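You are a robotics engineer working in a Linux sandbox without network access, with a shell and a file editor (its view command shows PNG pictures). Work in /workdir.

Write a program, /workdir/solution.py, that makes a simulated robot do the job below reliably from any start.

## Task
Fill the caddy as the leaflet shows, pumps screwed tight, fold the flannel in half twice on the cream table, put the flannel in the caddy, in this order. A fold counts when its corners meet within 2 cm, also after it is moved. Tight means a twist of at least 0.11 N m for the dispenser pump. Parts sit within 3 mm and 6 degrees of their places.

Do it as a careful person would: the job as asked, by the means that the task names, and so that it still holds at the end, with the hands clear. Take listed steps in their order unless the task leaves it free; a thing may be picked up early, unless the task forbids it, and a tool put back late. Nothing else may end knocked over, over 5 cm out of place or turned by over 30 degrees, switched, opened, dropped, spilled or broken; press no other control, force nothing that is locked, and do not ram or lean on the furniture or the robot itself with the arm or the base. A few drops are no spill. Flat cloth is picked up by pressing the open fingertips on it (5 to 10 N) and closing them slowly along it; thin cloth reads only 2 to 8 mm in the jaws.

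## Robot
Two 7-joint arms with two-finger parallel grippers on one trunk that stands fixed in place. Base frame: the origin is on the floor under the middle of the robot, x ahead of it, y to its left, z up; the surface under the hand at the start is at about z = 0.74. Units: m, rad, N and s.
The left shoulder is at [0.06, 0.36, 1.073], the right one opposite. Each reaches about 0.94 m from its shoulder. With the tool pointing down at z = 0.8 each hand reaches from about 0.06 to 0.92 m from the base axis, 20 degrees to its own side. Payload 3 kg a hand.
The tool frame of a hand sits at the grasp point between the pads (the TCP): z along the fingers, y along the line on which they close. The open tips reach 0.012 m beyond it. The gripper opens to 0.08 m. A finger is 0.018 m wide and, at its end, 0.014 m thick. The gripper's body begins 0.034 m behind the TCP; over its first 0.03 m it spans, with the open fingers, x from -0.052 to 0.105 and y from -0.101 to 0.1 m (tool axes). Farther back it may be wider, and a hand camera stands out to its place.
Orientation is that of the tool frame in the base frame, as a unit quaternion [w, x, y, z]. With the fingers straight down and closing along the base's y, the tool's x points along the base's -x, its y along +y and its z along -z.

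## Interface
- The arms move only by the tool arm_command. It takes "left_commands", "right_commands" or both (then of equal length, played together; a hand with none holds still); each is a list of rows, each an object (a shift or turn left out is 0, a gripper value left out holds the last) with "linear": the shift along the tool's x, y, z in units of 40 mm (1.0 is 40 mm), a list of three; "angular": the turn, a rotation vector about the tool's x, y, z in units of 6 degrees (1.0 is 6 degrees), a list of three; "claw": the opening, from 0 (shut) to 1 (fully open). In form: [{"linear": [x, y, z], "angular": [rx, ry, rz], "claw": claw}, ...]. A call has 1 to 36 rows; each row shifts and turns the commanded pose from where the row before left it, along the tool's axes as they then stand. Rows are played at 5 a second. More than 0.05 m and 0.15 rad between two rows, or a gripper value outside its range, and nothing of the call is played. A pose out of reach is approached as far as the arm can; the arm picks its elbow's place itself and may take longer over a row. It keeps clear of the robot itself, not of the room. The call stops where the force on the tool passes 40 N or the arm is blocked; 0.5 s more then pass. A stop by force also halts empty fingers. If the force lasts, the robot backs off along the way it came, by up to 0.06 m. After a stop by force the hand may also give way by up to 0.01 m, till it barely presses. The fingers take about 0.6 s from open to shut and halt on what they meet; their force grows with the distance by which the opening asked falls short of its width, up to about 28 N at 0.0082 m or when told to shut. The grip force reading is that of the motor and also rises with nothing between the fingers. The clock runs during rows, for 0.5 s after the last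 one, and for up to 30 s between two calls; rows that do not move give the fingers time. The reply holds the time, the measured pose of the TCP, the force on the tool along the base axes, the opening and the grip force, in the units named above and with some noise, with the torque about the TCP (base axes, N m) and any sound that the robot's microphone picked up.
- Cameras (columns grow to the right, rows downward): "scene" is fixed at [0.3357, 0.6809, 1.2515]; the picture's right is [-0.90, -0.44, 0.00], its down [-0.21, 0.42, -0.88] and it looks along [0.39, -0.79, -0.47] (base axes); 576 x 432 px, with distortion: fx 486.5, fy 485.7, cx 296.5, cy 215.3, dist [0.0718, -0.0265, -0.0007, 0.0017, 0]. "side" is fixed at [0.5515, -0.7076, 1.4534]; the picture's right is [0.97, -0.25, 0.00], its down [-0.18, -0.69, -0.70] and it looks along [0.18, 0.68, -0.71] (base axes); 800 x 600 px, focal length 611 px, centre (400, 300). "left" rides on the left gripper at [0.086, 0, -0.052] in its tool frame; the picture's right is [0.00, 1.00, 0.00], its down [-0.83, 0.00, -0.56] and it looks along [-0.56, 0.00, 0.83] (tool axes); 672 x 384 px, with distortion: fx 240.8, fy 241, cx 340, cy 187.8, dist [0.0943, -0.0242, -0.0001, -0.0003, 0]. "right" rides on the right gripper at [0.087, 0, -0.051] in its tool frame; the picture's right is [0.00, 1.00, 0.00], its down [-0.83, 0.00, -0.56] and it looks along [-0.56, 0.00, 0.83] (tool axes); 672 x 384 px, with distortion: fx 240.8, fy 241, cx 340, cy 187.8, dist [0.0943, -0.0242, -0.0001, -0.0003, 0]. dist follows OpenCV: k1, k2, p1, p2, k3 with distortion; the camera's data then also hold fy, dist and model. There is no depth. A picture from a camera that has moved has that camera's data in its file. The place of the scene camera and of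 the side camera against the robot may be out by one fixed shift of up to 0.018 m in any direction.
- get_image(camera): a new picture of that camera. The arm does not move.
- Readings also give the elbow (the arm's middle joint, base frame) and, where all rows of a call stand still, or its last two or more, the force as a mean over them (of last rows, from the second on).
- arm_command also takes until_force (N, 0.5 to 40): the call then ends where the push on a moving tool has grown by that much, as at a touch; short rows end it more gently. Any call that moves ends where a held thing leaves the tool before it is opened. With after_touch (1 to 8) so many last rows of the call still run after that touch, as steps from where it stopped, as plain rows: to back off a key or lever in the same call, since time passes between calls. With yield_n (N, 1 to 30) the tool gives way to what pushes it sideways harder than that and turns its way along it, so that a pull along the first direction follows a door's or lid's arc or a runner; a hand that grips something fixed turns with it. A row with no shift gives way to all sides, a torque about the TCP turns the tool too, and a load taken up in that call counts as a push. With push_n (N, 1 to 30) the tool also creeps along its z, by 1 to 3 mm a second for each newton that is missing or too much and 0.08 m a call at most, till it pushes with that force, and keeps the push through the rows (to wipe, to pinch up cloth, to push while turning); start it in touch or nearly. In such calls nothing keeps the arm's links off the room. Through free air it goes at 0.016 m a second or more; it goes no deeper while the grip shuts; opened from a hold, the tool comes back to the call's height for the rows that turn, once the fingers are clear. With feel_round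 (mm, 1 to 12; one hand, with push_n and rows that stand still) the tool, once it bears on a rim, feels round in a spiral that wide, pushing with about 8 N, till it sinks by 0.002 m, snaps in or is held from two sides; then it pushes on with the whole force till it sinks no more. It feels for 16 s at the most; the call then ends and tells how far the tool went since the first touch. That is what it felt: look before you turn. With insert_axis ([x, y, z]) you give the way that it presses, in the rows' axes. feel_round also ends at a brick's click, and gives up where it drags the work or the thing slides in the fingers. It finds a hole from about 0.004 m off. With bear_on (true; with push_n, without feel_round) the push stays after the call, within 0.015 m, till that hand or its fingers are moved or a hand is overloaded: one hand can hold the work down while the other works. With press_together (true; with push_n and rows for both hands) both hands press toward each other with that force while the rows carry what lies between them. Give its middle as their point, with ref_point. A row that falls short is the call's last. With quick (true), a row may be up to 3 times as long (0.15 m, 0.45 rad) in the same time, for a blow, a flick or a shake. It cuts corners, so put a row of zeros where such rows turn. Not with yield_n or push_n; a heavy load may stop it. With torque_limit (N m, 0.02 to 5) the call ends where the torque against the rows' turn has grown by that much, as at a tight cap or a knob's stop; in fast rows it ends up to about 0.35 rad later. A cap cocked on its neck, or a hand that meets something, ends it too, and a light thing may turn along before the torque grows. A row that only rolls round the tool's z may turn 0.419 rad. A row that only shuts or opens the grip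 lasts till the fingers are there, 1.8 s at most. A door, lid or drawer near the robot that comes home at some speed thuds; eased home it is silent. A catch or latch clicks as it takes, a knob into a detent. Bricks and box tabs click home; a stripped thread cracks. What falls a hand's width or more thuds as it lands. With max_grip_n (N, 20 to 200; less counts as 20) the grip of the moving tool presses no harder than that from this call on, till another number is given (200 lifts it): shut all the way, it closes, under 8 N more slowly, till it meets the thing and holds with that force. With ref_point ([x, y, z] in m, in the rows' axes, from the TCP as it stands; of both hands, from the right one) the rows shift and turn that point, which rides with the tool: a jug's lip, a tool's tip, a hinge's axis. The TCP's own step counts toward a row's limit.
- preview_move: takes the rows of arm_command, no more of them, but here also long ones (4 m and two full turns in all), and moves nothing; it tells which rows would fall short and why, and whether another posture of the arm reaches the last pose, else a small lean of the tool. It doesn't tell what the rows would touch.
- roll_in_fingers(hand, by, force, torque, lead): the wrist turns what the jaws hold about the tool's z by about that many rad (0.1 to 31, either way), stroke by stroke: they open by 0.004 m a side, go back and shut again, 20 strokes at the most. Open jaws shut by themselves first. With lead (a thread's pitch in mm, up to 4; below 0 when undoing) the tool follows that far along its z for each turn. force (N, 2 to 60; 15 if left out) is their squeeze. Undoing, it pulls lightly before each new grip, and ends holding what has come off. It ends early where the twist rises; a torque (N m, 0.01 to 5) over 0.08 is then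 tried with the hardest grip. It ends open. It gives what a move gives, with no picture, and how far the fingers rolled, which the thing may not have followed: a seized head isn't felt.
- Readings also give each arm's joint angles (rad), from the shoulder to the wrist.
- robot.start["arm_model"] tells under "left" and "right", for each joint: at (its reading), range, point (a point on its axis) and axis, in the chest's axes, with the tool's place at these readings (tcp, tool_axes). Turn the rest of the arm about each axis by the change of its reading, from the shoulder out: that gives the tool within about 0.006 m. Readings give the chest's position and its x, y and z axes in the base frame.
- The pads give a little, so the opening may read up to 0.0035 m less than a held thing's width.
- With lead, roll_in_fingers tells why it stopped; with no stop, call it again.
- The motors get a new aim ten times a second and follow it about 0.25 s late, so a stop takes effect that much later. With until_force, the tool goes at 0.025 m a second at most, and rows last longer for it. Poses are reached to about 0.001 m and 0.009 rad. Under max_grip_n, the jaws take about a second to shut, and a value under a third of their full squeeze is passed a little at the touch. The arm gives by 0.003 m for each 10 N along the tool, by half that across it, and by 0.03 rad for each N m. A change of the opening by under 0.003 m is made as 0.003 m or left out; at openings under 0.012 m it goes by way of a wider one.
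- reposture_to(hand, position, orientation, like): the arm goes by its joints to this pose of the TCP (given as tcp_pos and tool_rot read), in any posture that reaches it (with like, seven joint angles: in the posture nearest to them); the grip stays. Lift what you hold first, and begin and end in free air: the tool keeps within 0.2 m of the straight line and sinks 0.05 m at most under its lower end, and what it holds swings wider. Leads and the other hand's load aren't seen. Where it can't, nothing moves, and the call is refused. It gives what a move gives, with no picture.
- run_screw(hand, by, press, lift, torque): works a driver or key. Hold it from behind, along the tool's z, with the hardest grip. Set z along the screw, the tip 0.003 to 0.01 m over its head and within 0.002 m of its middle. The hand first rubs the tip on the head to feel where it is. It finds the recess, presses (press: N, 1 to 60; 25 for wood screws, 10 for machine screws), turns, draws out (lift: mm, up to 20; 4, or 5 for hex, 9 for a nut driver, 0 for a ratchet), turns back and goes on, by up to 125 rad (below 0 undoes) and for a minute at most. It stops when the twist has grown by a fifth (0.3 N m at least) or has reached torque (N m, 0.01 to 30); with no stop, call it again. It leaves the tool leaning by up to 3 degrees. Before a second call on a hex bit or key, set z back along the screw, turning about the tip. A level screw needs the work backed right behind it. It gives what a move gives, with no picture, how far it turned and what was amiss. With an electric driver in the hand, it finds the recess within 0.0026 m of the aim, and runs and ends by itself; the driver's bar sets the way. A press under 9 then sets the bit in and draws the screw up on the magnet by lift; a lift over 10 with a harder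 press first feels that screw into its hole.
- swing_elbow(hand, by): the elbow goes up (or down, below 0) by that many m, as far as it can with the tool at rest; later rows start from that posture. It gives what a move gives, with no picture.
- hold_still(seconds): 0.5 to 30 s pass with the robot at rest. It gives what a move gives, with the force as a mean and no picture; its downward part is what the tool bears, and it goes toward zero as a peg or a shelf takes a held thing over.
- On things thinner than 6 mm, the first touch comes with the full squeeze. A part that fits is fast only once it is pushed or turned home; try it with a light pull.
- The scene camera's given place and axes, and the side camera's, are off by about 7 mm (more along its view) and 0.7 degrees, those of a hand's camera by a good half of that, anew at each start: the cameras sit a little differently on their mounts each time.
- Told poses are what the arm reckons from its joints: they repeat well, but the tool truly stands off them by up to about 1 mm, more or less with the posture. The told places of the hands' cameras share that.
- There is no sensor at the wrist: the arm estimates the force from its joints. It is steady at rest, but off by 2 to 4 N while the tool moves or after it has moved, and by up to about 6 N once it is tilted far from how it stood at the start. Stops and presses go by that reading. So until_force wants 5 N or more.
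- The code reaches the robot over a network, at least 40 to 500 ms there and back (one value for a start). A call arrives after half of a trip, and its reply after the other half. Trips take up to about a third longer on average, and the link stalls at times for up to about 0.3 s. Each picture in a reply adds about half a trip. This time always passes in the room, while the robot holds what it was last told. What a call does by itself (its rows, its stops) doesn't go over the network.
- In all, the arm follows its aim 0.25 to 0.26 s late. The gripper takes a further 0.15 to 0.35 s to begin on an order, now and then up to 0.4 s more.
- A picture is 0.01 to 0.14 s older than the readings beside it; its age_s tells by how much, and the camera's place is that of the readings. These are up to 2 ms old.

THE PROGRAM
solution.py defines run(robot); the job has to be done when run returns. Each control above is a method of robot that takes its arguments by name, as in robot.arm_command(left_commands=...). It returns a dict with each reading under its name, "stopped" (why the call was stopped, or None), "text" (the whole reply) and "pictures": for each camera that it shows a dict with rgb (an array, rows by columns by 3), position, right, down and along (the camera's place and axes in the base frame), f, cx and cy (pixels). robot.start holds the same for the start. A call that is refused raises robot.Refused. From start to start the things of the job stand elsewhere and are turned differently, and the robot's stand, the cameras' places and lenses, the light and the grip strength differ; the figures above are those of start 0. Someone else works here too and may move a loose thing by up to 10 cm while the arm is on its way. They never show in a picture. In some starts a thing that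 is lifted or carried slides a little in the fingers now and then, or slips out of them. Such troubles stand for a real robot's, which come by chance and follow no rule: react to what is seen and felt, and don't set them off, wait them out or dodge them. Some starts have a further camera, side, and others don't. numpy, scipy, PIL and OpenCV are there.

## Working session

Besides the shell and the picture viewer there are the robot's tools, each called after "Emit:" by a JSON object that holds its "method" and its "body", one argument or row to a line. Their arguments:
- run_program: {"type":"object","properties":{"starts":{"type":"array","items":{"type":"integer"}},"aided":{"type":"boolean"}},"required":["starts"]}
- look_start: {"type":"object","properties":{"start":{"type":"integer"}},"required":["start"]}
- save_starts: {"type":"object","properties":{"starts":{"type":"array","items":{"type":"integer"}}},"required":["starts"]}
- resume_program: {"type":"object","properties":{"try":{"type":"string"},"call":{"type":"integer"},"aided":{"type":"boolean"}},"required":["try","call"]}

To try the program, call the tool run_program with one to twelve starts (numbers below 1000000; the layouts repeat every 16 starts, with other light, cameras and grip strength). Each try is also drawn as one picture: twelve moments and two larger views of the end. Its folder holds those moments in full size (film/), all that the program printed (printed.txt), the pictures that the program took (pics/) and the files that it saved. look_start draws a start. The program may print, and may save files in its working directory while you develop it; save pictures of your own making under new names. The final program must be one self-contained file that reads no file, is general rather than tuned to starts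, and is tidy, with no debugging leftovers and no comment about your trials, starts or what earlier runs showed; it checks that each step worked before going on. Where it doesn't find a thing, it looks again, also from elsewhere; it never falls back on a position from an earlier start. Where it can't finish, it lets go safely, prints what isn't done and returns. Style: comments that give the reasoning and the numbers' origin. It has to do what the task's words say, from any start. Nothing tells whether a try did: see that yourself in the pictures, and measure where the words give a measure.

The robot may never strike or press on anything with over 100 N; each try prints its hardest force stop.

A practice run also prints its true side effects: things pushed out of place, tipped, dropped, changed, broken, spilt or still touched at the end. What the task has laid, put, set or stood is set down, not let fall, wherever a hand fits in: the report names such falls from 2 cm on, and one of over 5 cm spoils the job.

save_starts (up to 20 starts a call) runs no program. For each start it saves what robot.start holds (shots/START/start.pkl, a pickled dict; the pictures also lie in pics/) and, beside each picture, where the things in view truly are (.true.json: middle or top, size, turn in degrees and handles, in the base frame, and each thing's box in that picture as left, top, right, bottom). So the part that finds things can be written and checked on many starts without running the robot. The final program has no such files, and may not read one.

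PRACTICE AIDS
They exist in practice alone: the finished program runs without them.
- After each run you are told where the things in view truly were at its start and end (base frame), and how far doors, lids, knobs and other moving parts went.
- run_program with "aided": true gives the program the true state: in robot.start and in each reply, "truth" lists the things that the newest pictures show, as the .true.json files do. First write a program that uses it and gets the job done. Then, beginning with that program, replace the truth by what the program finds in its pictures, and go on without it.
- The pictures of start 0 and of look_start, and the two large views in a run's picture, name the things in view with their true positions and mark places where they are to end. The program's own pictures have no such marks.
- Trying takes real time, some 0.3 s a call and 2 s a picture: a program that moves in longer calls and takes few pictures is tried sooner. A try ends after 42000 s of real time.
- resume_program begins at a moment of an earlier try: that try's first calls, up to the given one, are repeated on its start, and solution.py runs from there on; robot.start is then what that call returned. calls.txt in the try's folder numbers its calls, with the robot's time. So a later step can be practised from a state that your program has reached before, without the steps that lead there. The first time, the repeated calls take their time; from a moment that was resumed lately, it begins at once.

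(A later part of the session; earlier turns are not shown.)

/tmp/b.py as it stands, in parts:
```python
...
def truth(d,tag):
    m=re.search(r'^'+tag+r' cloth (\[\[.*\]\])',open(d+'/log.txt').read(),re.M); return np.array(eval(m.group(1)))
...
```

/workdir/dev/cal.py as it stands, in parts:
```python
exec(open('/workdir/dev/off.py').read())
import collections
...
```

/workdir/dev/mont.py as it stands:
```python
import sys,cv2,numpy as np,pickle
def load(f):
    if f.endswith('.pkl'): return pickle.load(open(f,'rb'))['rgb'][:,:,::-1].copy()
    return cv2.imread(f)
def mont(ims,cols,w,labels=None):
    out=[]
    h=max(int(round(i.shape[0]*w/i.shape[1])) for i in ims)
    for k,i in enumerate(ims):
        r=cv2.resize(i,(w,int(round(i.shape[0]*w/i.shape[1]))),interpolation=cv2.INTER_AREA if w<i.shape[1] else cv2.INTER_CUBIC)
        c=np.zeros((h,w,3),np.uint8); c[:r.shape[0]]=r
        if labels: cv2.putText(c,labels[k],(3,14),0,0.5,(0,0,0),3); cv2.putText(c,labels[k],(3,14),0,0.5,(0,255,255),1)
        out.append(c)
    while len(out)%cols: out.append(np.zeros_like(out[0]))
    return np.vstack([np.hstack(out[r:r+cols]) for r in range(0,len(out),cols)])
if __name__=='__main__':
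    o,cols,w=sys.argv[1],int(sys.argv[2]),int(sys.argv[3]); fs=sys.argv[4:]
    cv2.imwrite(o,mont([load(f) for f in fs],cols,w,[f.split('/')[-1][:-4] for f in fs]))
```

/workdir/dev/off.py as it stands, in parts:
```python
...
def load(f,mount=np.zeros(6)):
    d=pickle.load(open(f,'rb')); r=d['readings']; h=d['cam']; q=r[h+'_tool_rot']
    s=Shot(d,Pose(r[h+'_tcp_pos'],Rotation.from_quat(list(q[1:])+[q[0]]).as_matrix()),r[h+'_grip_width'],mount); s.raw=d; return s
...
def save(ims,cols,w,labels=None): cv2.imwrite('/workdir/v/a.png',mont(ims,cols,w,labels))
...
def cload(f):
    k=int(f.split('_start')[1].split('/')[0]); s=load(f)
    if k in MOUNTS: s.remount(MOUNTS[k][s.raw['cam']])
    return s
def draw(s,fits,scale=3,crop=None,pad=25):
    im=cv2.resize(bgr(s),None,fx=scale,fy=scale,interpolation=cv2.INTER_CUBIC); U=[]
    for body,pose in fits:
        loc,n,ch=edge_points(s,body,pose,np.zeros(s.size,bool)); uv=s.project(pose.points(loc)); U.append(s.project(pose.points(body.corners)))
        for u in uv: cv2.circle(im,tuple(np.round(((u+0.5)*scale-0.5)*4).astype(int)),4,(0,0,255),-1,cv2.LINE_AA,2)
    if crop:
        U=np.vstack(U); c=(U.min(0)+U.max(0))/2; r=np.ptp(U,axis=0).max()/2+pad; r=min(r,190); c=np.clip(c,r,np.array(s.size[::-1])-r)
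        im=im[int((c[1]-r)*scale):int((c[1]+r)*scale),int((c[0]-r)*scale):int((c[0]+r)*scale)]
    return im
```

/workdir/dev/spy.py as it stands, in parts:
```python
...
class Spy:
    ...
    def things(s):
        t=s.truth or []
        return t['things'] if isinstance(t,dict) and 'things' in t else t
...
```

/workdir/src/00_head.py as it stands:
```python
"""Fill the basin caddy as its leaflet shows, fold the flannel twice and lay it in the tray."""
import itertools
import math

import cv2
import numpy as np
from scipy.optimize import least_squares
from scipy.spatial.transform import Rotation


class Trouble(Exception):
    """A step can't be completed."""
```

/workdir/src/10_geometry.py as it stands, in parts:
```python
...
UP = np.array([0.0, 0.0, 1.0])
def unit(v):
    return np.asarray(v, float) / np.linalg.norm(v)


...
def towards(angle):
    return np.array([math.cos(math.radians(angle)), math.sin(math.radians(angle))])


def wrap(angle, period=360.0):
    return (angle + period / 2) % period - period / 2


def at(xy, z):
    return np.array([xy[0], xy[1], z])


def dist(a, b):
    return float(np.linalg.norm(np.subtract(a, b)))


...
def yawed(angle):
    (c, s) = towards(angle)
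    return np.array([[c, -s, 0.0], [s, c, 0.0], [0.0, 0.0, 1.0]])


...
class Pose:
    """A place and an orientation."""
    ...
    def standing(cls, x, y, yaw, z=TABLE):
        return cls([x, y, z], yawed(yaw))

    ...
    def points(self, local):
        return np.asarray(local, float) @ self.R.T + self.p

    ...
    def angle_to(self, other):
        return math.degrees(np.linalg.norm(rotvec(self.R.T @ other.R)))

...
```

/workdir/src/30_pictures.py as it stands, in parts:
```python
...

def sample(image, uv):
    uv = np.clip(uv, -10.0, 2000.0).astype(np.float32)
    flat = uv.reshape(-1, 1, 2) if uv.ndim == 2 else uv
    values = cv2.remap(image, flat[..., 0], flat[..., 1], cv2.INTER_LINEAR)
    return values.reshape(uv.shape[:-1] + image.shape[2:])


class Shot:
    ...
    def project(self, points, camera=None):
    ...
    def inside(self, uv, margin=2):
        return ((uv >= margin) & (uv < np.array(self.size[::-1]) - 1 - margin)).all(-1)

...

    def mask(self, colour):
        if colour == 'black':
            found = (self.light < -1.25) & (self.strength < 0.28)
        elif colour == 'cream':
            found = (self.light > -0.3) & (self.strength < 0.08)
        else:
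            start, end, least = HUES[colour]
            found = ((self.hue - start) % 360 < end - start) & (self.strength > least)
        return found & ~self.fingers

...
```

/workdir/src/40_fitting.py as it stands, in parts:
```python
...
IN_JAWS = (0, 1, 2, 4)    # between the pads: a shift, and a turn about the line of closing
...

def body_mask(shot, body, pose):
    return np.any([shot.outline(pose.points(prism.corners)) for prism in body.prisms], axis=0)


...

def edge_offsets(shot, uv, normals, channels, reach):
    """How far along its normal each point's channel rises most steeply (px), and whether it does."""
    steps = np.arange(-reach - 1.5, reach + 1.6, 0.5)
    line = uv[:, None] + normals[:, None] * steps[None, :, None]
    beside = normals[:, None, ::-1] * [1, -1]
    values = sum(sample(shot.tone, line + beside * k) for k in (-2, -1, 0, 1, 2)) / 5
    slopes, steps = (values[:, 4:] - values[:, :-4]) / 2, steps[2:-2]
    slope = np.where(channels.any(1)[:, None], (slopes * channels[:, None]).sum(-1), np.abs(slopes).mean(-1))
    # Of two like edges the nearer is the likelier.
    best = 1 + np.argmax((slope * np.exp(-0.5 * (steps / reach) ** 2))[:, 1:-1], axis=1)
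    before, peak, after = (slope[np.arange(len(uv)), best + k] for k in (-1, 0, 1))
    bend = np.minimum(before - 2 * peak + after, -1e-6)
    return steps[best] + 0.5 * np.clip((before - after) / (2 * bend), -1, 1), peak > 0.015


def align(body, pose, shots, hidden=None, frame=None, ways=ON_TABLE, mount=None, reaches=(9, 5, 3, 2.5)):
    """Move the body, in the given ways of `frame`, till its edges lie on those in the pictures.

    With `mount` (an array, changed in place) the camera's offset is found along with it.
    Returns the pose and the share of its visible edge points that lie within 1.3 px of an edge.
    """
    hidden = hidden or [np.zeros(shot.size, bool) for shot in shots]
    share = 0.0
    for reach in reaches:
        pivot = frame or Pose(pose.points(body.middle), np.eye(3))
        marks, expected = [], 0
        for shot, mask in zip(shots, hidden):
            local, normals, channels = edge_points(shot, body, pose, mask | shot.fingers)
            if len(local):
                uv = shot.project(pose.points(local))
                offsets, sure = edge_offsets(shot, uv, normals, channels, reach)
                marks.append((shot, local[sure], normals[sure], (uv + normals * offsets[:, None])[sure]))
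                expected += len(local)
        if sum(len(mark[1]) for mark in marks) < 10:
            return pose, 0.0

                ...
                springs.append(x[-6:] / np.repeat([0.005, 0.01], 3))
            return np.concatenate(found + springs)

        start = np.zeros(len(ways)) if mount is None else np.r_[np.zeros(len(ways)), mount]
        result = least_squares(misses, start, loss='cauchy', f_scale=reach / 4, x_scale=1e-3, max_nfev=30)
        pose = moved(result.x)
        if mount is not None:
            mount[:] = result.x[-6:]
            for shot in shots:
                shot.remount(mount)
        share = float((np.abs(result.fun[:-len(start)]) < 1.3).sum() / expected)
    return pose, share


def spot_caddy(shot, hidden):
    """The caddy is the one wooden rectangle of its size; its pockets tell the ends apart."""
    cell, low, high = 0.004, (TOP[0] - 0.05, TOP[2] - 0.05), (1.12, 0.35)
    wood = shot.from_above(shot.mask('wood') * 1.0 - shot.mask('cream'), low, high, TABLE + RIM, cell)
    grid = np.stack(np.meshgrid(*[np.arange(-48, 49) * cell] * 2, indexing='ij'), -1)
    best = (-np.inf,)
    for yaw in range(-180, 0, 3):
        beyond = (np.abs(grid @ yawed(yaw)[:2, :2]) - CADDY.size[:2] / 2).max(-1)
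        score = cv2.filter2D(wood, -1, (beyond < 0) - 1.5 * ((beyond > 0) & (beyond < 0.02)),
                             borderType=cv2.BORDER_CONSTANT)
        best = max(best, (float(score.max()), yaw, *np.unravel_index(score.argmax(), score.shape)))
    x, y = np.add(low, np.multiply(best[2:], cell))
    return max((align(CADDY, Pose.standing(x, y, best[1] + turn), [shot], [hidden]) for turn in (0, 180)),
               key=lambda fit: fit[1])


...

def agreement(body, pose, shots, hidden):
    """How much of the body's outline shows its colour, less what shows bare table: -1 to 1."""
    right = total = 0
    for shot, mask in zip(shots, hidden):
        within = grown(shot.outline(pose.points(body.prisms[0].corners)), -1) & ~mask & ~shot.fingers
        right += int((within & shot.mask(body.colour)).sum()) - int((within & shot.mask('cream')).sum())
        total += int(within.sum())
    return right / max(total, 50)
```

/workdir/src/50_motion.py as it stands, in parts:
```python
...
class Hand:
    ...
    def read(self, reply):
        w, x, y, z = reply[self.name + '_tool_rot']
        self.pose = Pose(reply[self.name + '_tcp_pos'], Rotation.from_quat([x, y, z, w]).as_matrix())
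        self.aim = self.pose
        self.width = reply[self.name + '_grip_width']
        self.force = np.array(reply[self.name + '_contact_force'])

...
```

View /workdir/v/a.png

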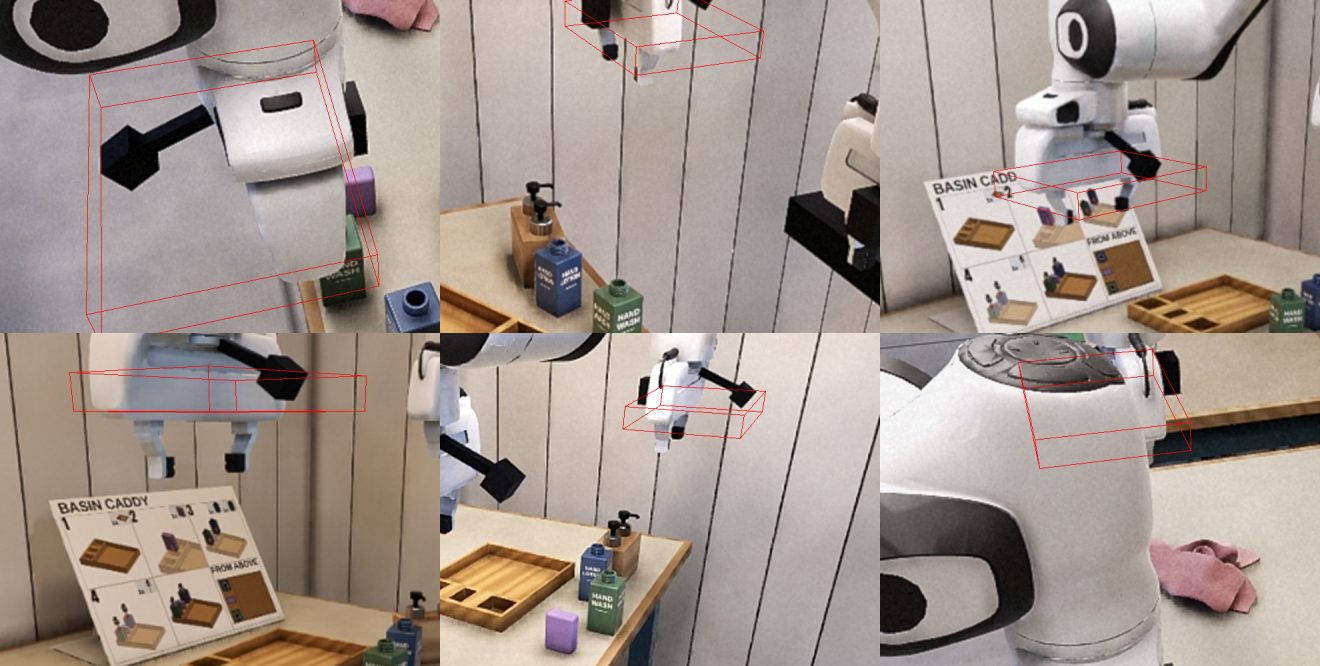

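```bash
cd /workdir; cp -r src src_011
cat > src/20_things.py <<'E'
# ---------------------------------------------------------------------------------------------
# The things, as measured. Each has its origin in the middle of its underside, z up.
# ---------------------------------------------------------------------------------------------
# Mixes of red, green and blue in which a thing is darker than what lies round it. Wood has 0.55 as
# much blue as red in light and in shade, so NOT_WOOD is zero all over it; NOT_PURPLE is zero on
# all that is grey or wooden, shadows included.
RED, GREY, ANY_CHANGE = np.array([1.0, 0.0, 0.0]), np.ones(3) / 3, np.zeros(3)
NOT_WOOD, NOT_PURPLE = np.array([-0.55, 0.0, 1.0]), np.array([-0.8, 2.0, -1.2])


def rectangle(length, width, x=0.0, y=0.0):
    return np.array([[1, -1], [1, 1], [-1, 1], [-1, -1]]) * [length / 2, width / 2] + [x, y]


def circle(diameter):
    """Twenty corners; 1.008 sets the sides as far inside the circle as the corners are outside."""
    return np.array([towards(a) for a in range(0, 360, 18)]) * diameter / 2 * 1.008


def shell(low, high, pitch=0.011):
    """Points all over the surface of a box."""
    steps = [np.linspace(a, b, 1 + math.ceil((b - a) / pitch)) for a, b in zip(low, high)]
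    grid = np.stack(np.meshgrid(*steps), -1).reshape(-1, 3)
    return grid[((grid == low) | (grid == high)).any(1)]


class Prism:
    """An upright convex piece. Its edges are looked for in the colour mix `dark_in`, if any."""

    def __init__(self, polygon, bottom, top, dark_in=None, rounding=0.0):
        self.dark_in, self.rounding = dark_in, rounding
        self.corners = np.array([at(p, z) for z in (bottom, top) for p in polygon])
        self.low, self.high = self.corners.min(0), self.corners.max(0)
        sides = [at(unit([d[1], -d[0]]), 0.0) for d in np.roll(polygon, -1, axis=0) - polygon]
        self.normals = np.array(sides + [UP, -UP])
        self.offsets = (self.corners @ self.normals.T).max(0)
        self.edges = []
        for k, side in enumerate(sides):
            after = (k + 1) % len(sides)
            inward = -rounding * (side + sides[k - 1]), -rounding * (side + sides[after])
            low = [at(polygon[i], bottom + rounding) + d for i, d in zip((k, after), inward)]
            high = [at(polygon[i], top - rounding) + d for i, d in zip((k, after), inward)]
            self.edges += [(*low, side, -UP), (*high, side, UP), (low[0], high[0], side, sides[k - 1])]

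    def contour(self, eye):
        """Its edges that stand against the background as seen from `eye`: (from, to, outward, mix)."""
        found = []
        for a, b, one, other in self.edges if self.dark_in is not None else ():
            sight = eye - (a + b) / 2
            if (one @ sight > 0) != (other @ sight > 0):
                out = unit(np.cross(b - a, sight))
                out *= np.sign(out @ (one + other))
                found.append((a + out * self.rounding, b + out * self.rounding, out, self.dark_in))
        return found

    def gap(self, points):
        """How near these points come to it, at the least."""
        return (points @ self.normals.T - self.offsets).max(1).min()

    def hides(self, points, eye, margin):
        """Which of the sight lines from these points to `eye` pass within `margin` of it."""
        slopes = (eye - points) @ self.normals.T + 1e-12
        shares = (self.offsets + margin - points @ self.normals.T) / slopes
        return np.where(slopes < 0, shares, 0.0).max(1) < np.where(slopes > 0, shares, 1.0).min(1)


class Body:
    """A shape: `prisms` as seen (the first has its colour), `openings` in its top, `solids` as felt.

    It looks the same again after a turn by `symmetry` about its z.
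    """

    def __init__(self, name, colour, prisms, symmetry=360.0, openings=(), solids=None):
        self.name, self.colour, self.symmetry = name, colour, symmetry
        self.prisms, self.openings, self.solids = prisms, openings, solids or prisms
        self.corners = np.vstack([prism.corners for prism in prisms])
        self.size = prisms[0].high - prisms[0].low
        self.middle = prisms[0].corners.mean(0)
        self.skin = np.vstack([shell(prism.low, prism.high) for prism in prisms])
        self.core = self.middle + self.size * list(itertools.product(np.linspace(-0.3, 0.3, 5), repeat=3))

    def rims(self):
        """The edges of the openings: going outward from the top face, it gets darker."""
        for polygon in self.openings:
            for a, b in zip(polygon, np.roll(polygon, -1, axis=0)):
                yield (at(a, self.size[2]), at(b, self.size[2]),
                       at(unit([a[1] - b[1], b[0] - a[0]]), 0.0), -GREY)


# The caddy's x runs from the pockets to the tray; -y is its front, with the hand wash's pocket.
POCKET_X, POCKET_Y, TRAY_X = -0.0966, 0.0677, 0.031
FLOOR, RIM = 0.006, 0.030
WALLS = [rectangle(0.26, 0.006, 0.0, -0.095), rectangle(0.26, 0.006, 0.0, 0.095),
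         rectangle(0.006, 0.196, 0.127), rectangle(0.009, 0.196, -0.1255), rectangle(0.0104, 0.196, -0.0672),
         rectangle(0.0485, 0.0304, POCKET_X, -0.0283), rectangle(0.0485, 0.0304, POCKET_X, 0.0283)]
CADDY = Body('caddy', 'wood', [Prism(rectangle(0.26, 0.196), 0.0, RIM, NOT_WOOD)],
             openings=[rectangle(0.186, 0.184, TRAY_X), rectangle(0.0485, 0.0262, POCKET_X),
                       rectangle(0.0485, 0.0485, POCKET_X, POCKET_Y),
                       rectangle(0.0485, 0.0485, POCKET_X, -POCKET_Y)],
             solids=[Prism(rectangle(0.26, 0.196), 0.0, FLOOR)] + [Prism(wall, 0.0, RIM) for wall in WALLS])
SOAP = Body('soap', 'purple', [Prism(rectangle(0.046, 0.024), 0.0, 0.062, NOT_PURPLE, 0.004)], 180.0)
NECK_TOP = 0.098
BOTTLE_SHAPE = [Prism(rectangle(0.046, 0.046), 0.0, 0.084, RED, 0.002), Prism(circle(0.024), 0.084, NECK_TOP)]
LOTION = Body('hand lotion', 'blue', BOTTLE_SHAPE, 90.0)
WASH = Body('hand wash', 'green', BOTTLE_SHAPE, 90.0)
HOLDER = Body('pump holder', 'wood', [Prism(rectangle(0.11, 0.06), 0.0, 0.075, NOT_WOOD)], 180.0)
HOLDER_HOLES = (-0.03, 0.03)
# A pump's origin is the underside of its collar; the spout points along -y. Its prisms are the
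# head, the spout, the stem, the chrome collar and the dip tube.
COLLAR = 0.032
PUMP = Body('pump', 'black', [
    Prism(circle(0.020), 0.031, 0.043, GREY, 0.0005),
    Prism(rectangle(0.0065, 0.03, 0.0, -0.015), 0.033, 0.0405, GREY, 0.002),
    Prism(circle(0.008), 0.019, 0.031, GREY), Prism(circle(COLLAR), 0.0, 0.019, ANY_CHANGE),
    Prism(circle(0.006), -0.062, 0.0, ANY_CHANGE)])


class Thing:
    """A body and where it is; its pose is None while that isn't known."""

    def __init__(self, body, pose=None):
        self.body, self.pose = body, pose

    @property
    def middle(self):
        return self.pose.points(self.body.middle)

    @property
    def upright(self):
        return self.pose.R[2, 2] > 0.98

    def gap(self, points):
        local = self.pose.local(points)
        return min(solid.gap(local) for solid in self.body.solids)

    def hides(self, points, eye, margin=0.0015):
        local, eye = self.pose.local(points), self.pose.local(eye)
        return np.any([solid.hides(local, eye, margin) for solid in self.body.solids], axis=0)


E
python3 - <<'E'
s=open('/workdir/src/40_fitting.py').read()
a=s.index('def body_mask'); b=s.index('def edge_offsets')
s=s[:a]+'''def in_sight(shot, points, others):
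    """Which of these points show in the picture, past the fingers and the other things."""
    uv = shot.project(points)
    seen = shot.inside(uv, 4)
    seen[seen] = ~pick(shot.fingers, uv[seen])
    for other in others:
        seen &= ~other.hides(points, shot.camera.p)
    return seen


def edge_points(shot, body, pose, others):
    """Points along the body's visible edges, about 5 px apart: place, normal in the picture, mix."""
    eye = pose.local(shot.camera.p)
    places, runs, outs, mixes, owners = [], [], [], [], []
    for owner, edges in enumerate([prism.contour(eye) for prism in body.prisms] + [body.rims()]):
        for a, b, out, mix in edges:
            count = int(np.clip(dist(*shot.project(pose.points([a, b]))) / 5, 1, 25))
            places += [a + (b - a) * (k + 1) / (count + 1) for k in range(count)]
            for column, value in zip((runs, outs, mixes, owners), (unit(b - a), out, mix, owner)):
                column += [value] * count
    places, runs, outs, mixes, owners = map(np.array, (places, runs, outs, mixes, owners))
    uv = shot.project(pose.points(places))
    along, outward = (shot.project(pose.points(places + way * 1e-4)) - uv for way in (runs, outs))
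    normals = along[:, ::-1] * [1, -1] / (np.linalg.norm(along, axis=1, keepdims=True) + 1e-12)
    normals *= np.sign((outward * normals).sum(1))[:, None]
    keep = in_sight(shot, pose.points(places), others)
    # An edge in front of another of the body's own prisms has no contrast, so the whole sight
    # line is tested, from 0.2 m behind the point on.
    behind = places + (places - eye) * 0.2 / np.linalg.norm(places - eye, axis=1, keepdims=True)
    for owner, prism in enumerate(body.prisms if len(body.prisms) > 1 else ()):
        keep &= (owners == owner) | ~prism.hides(behind, eye, 0.0005)
    return places[keep], normals[keep], mixes[keep]


'''+s[b:]
s=s.replace('def edge_offsets(shot, uv, normals, channels, reach):','def edge_offsets(shot, uv, normals, mixes, reach):').replace("each point's channel rises","each point's mix rises")
s=s.replace("np.where(channels.any(1)[:, None], (slopes * channels[:, None])","np.where(mixes.any(1)[:, None], (slopes * mixes[:, None])")
s=s.replace("def align(body, pose, shots, hidden=None,","def align(body, pose, shots, others=(),")
s=s.replace("    hidden = hidden or [np.zeros(shot.size, bool) for shot in shots]\n","")
s=s.replace("""        for shot, mask in zip(shots, hidden):
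            local, normals, channels = edge_points(shot, body, pose, mask | shot.fingers)""","""        for shot in shots:
            local, normals, mixes = edge_points(shot, body, pose, others)""")
s=s.replace("edge_offsets(shot, uv, normals, channels, reach)","edge_offsets(shot, uv, normals, mixes, reach)")
s=s.replace("def spot_caddy(shot, hidden):","def spot_caddy(shot, others):").replace("[shot], [hidden]) for turn","[shot], others) for turn")
a=s.index('def agreement')
s=s[:a]+'''def agreement(body, pose, shots, others):
    """How much of the body shows its colour, less what shows bare table: -1 to 1."""
    core, right, total = pose.points(body.core), 0, 0
    for shot in shots:
        uv = shot.project(core[in_sight(shot, core, others)])
        right += int(pick(shot.mask(body.colour), uv).sum()) - int(pick(shot.mask('cream'), uv).sum())
        total += len(uv)
    return right / max(total, 20)


'''
open('/workdir/src/40_fitting.py','w').write(s)
s=open('/workdir/src/30_pictures.py').read()
s=s.replace('''def sample(image, uv):''','''def pick(image, uv):
    return image[np.round(uv[:, 1]).astype(int), np.round(uv[:, 0]).astype(int)]


def sample(image, uv):''')
s=s.replace('''    def mask(self, colour):
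        if colour == 'black':''','''    @functools.lru_cache(maxsize=64)
    def mask(self, colour):
        if colour == 'black':''')
open('/workdir/src/30_pictures.py','w').write(s)
s=open('/workdir/src/00_head.py').read().replace('import itertools','import functools\nimport itertools')
open('/workdir/src/00_head.py','w').write(s)
s=open('/workdir/dev/off.py').read().replace("edge_points(s,body,pose,np.zeros(s.size,bool))","edge_points(s,body,pose,others)").replace("crop=None,pad=25):","crop=None,pad=25,others=()):")
open('/workdir/dev/off.py','w').write(s)
E
cat > /tmp/t1.py <<'E'
from off import *
import time
ims=[];lab=[]
for d in runs('007'):
    T={t['name']:t for t in pickle.load(open(d+'/truth.pkl','rb')) if 'centre' in t}
    S=[cload(f'{d}/shot_s{i}.pkl') for i in range(6)]
    tr=lambda n:Pose.standing(*T[n]['centre'][:2],T[n]['yaw'])
    W={n:Thing(b,tr(n)) for n,b in(('caddy',CADDY),('soap bar',SOAP),('hand wash bottle',WASH),('hand lotion bottle',LOTION),('pump holder',HOLDER)) if n in T}
    out=[d[-7:]]
    for n in W:
        t=W[n]; oth=[o for o in W.values() if o is not t]; t0=time.time()
        st=Pose(t.pose.p+[0.004,-0.003,0],yawed(7 if n!='caddy' else 1)@t.pose.R)
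        p,q=align(t.body,st,S,oth); e=(p.p-t.pose.p)*1000
        out.append('%s %4.1f %4.1f %4.1f q%.2f a%.2f %.1fs'%(n[-4:],e[0],e[1],wrap(p.yaw-t.pose.yaw),q,agreement(t.body,p,S,oth),time.time()-t0))
        if n=='soap bar':
            for i in(0,4): ims.append(draw(S[i],[(SOAP,p)],crop=1,others=oth)); lab.append(d[-7:])
    print(*out,sep=' | ')
save(ims,8,160,lab)
E
cd dev; python3 /tmp/t1.py 2>&1 || PYTHONPATH=/workdir/dev python3 /tmp/t1.py
```

```text
Traceback (most recent call last):
  File "/tmp/t1.py", line 1, in <module>
    from off import *
ModuleNotFoundError: No module named 'off'Traceback (most recent call last):
  File "/tmp/t1.py", line 1, in <module>
    from off import *
  File "/workdir/dev/off.py", line 2, in <module>
    for f in sorted(glob.glob('/workdir/src/[0-9]*.py')): exec(compile(open(f).read(),f,'exec'))
                                                          ~~~~^^^^^^^^^^^^^^^^^^^^^^^^^^^^^^^^^^
  File "/workdir/src/00_head.py", line 6, in <module>
    import cv2
ModuleNotFoundError: No module named 'cv2'
```

View /workdir/v/a.png

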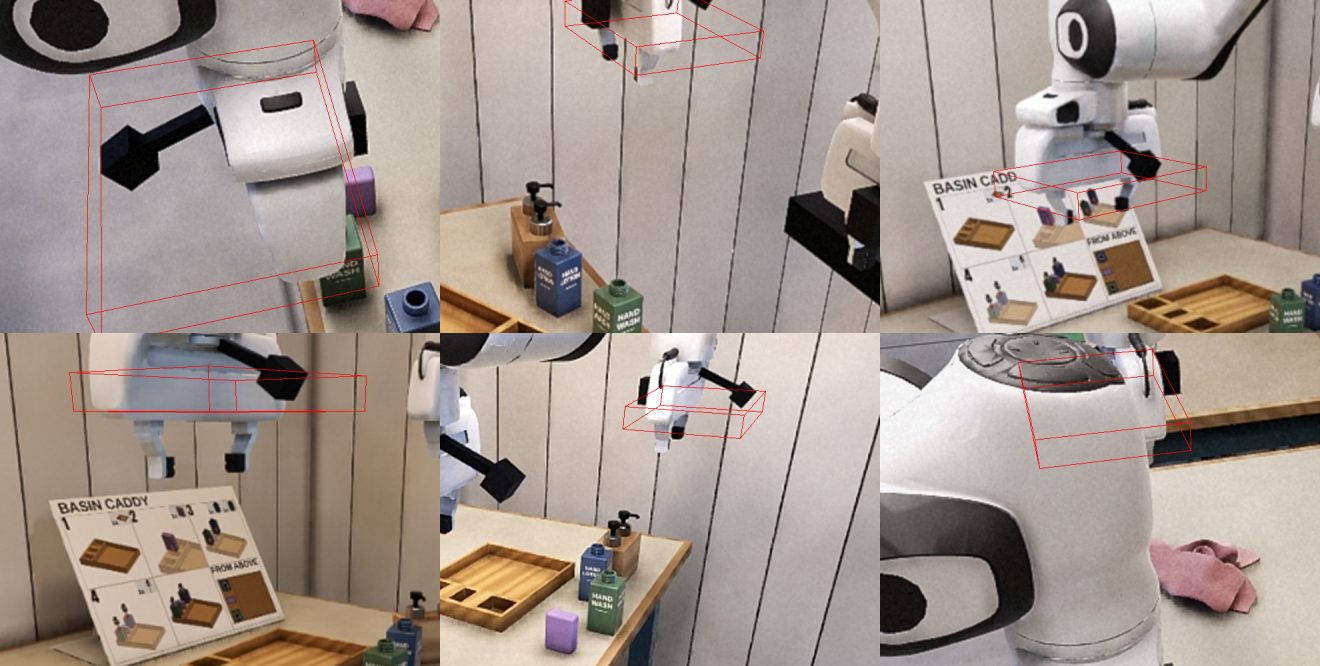

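```bash
cd /workdir; cat > py <<'E'
#!/bin/bash
cd /workdir; PYTHONPATH=$PYTHONPATH:/workdir/dev exec python3 "$@"
E
chmod +x py; ./py /tmp/t1.py
```

```text
_start0 | addy -0.9 -0.4 -0.1 q0.97 a1.00 0.2s |  bar -0.8 -0.6 -0.2 q0.91 a1.00 0.1s | ttle -0.2 -0.2  1.5 q0.58 a0.64 0.1s | ttle -0.0 -1.2 -3.6 q0.60 a0.79 0.1s | lder  0.6 -0.6  0.5 q0.75 a0.81 0.1s
_start1 | addy -0.4 -0.1  0.2 q0.98 a1.00 0.2s |  bar -0.3  0.4  2.2 q0.93 a1.00 0.1s | ttle  0.0  1.1 -0.8 q0.79 a0.48 0.1s | ttle -0.0  0.8  2.9 q0.67 a0.85 0.1s | lder -0.5  0.7 -0.1 q0.76 a0.82 0.1s
_start3 | addy -0.8  0.7  0.1 q0.98 a1.00 0.2s |  bar -1.2  1.1  1.6 q0.98 a1.00 0.1s | ttle -0.9  0.2 -1.4 q0.75 a0.64 0.1s | ttle -0.9 -0.1 -0.7 q0.70 a0.90 0.1s | lder -0.7 -0.1  0.5 q0.92 a0.93 0.1s
_start4 | addy -0.1 -1.2 -0.5 q0.93 a1.00 0.2s |  bar -0.9 -0.1 -0.2 q0.88 a1.00 0.1s | ttle -0.5  0.5 -1.3 q0.73 a0.64 0.1s | ttle  0.4 -0.8 -0.6 q0.62 a0.85 0.1s | lder -0.1 -1.1 -0.7 q0.78 a0.81 0.1s
_start5 | addy -0.3  0.9 -0.1 q0.95 a1.00 0.2s |  bar -1.3  0.9 -0.2 q0.96 a1.00 0.1s | ttle -1.2  0.9 -2.8 q0.46 a0.53 0.1s | ttle -0.7  0.3  0.2 q0.70 a0.84 0.1s | lder -1.1  0.6 -0.1 q0.74 a0.66 0.1s
_start6 | addy -0.3 -1.7  0.3 q0.99 a1.00 0.2s |  bar -0.4 -1.1  1.0 q1.00 a1.00 0.1s | ttle -0.7 -0.8  1.1 q0.68 a0.52 0.1s | ttle  0.3 -2.8  1.0 q0.67 a0.86 0.1s | lder  0.8 -1.6  0.3 q0.93 a0.93 0.1s
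_start8 | addy -0.6  0.8  0.4 q0.98 a1.00 0.2s |  bar -0.3  1.6  0.3 q0.92 a1.00 0.1s | ttle -0.7  0.9 -2.3 q0.78 a0.55 0.1s | ttle  0.2  0.2 -0.2 q0.57 a0.80 0.1s | lder  0.7  0.1  0.0 q0.78 a0.88 0.1s
_start9 | addy  0.2 -0.1 -0.1 q0.98 a1.00 0.2s |  bar  0.4  1.2  4.3 q0.86 a1.00 0.1s | ttle  0.2  0.7  0.5 q0.73 a0.57 0.1s | ttle  0.4 -0.1  0.0 q0.50 a0.79 0.1s | lder  1.0 -0.2  0.6 q0.69 a0.83 0.1s
start11 | addy -0.0 -1.4  0.0 q0.96 a1.00 0.2s |  bar  0.2 -0.3 -0.4 q0.86 a1.00 0.1s | ttle -0.2 -0.7  1.8 q0.65 a0.72 0.1s | ttle  0.7 -0.8  2.6 q0.61 a0.89 0.1s | lder  0.5 -1.8  0.1 q0.78 a0.84 0.1s
start13 | addy -0.3 -0.5  0.0 q0.96 a1.00 0.2s |  bar -0.5  1.6  6.1 q0.83 a1.00 0.1s | ttle -0.0 -0.6  1.0 q0.66 a0.46 0.1s | ttle -0.3 -0.3  2.5 q0.63 a0.76 0.1s | lder  0.2 -0.9 -0.3 q0.75 a0.83 0.1s
start14 | addy  0.8 -1.0  0.3 q0.99 a1.00 0.2s |  bar -0.1 -0.5  1.3 q0.98 a1.00 0.1s | ttle  0.1  0.1 -1.3 q0.86 a0.69 0.1s | ttle -0.3 -1.0 -1.6 q0.60 a0.82 0.1s | lder  0.2 -1.2 -0.3 q0.65 a0.82 0.1s
start15 | addy  0.0 -2.5  0.3 q0.97 a0.99 0.2s |  bar  1.7 -1.8 -2.6 q0.85 a1.00 0.1s | ttle  0.9 -1.2 -0.4 q0.74 a0.67 0.1s | ttle  0.5 -1.7 -2.4 q0.67 a0.85 0.1s | lder  0.8 -1.8  0.4 q0.68 a0.83 0.1s
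```

View /workdir/v/a.png

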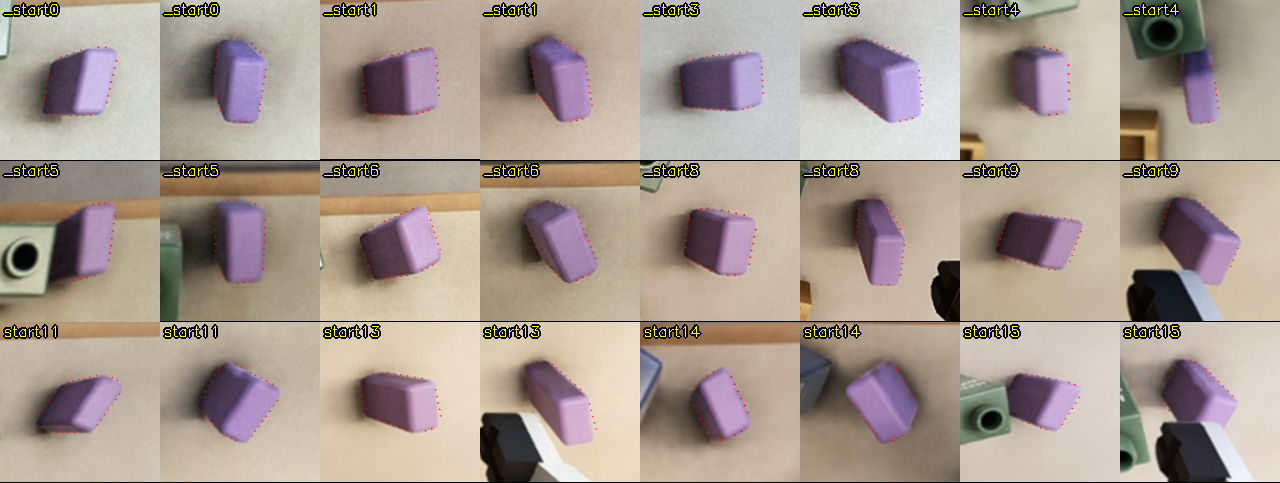

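```bash
cd /workdir; cat > /tmp/t2.py <<'E'
from off import *
ims=[];lab=[]
for d in runs('007')[:4]:
    T={t['name']:t for t in pickle.load(open(d+'/truth.pkl','rb')) if 'centre' in t}
    S=[cload(f'{d}/shot_s{i}.pkl') for i in range(6)]
    tr=lambda n:Pose.standing(*T[n]['centre'][:2],T[n]['yaw'])
    W={n:Thing(b,tr(n)) for n,b in(('caddy',CADDY),('soap bar',SOAP),('hand wash bottle',WASH),('hand lotion bottle',LOTION),('pump holder',HOLDER)) if n in T}
    for n in ('hand wash bottle','hand lotion bottle'):
        t=W[n]; oth=[o for o in W.values() if o is not t]
        p,q=align(t.body,t.pose,S,oth)
        for i in(1,4): ims.append(draw(S[i],[(t.body,p)],crop=1,others=oth,pad=10)); lab.append(d[-7:])
    for tag,n,b in(('h_h','hand wash bottle',WASH),('h_s','soap bar',SOAP)):
        s=cload(f'{d}/shot_{tag}.pkl'); t=[x for x in s.raw['readings']['truth'] if x['name']==n][0]
        P=Pose.standing(*s.hand.xy,s.hand.yaw); P=Pose.standing(*T[n]['centre'][:2],T[n]['yaw'])
        p,q=align(b,P,[s],(),frame=s.hand,ways=IN_JAWS); print(tag,s.hand.local(p.points(b.middle))*1000,s.hand.local(P.points(b.middle))*1000,P.angle_to(p),q,t.get('size'))
        ims.append(draw(s,[(b,p)],crop=1,pad=20)); lab.append(d[-7:])
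save(ims,6,220,lab)
E
./py /tmp/t2.py
```

```text
h_h [-2.4  -0.44 37.73] [ 0.51 -1.12 31.9 ] 1.3542341984585995 0.890625 [0.046, 0.046, 0.098]
h_s [-0.83 -0.61 24.15] [ 0.57 -1.37 23.49] 0.7290466404674664 1.0 [0.046, 0.024, 0.062]
h_h [-0.8   0.68 31.13] [ 0.78 -1.09 31.3 ] 0.7170569648959465 0.6 [0.046, 0.046, 0.098]
h_s [-1.51  0.31 24.46] [-0.14  0.1  24.1 ] 0.12658894335776055 0.9846153846153847 [0.046, 0.024, 0.062]
h_h [-2.88  0.09 27.74] [-1.56  0.16 28.4 ] 2.8435085487416094 0.8309859154929577 [0.046, 0.046, 0.098]
h_s [-3.03  0.42 13.15] [-1.84 -0.02 12.7 ] 0.8225584930946833 1.0 [0.046, 0.024, 0.062]
h_h [ 2.2  -1.72 27.01] [-8.43 -0.49 29.13] 5.5248896765957625 0.5211267605633803 [0.046, 0.046, 0.098]
h_s [-2.57 -0.44 31.42] [-0.22  0.59 30.72] 1.8286579073893943 1.0 [0.046, 0.024, 0.062]
```

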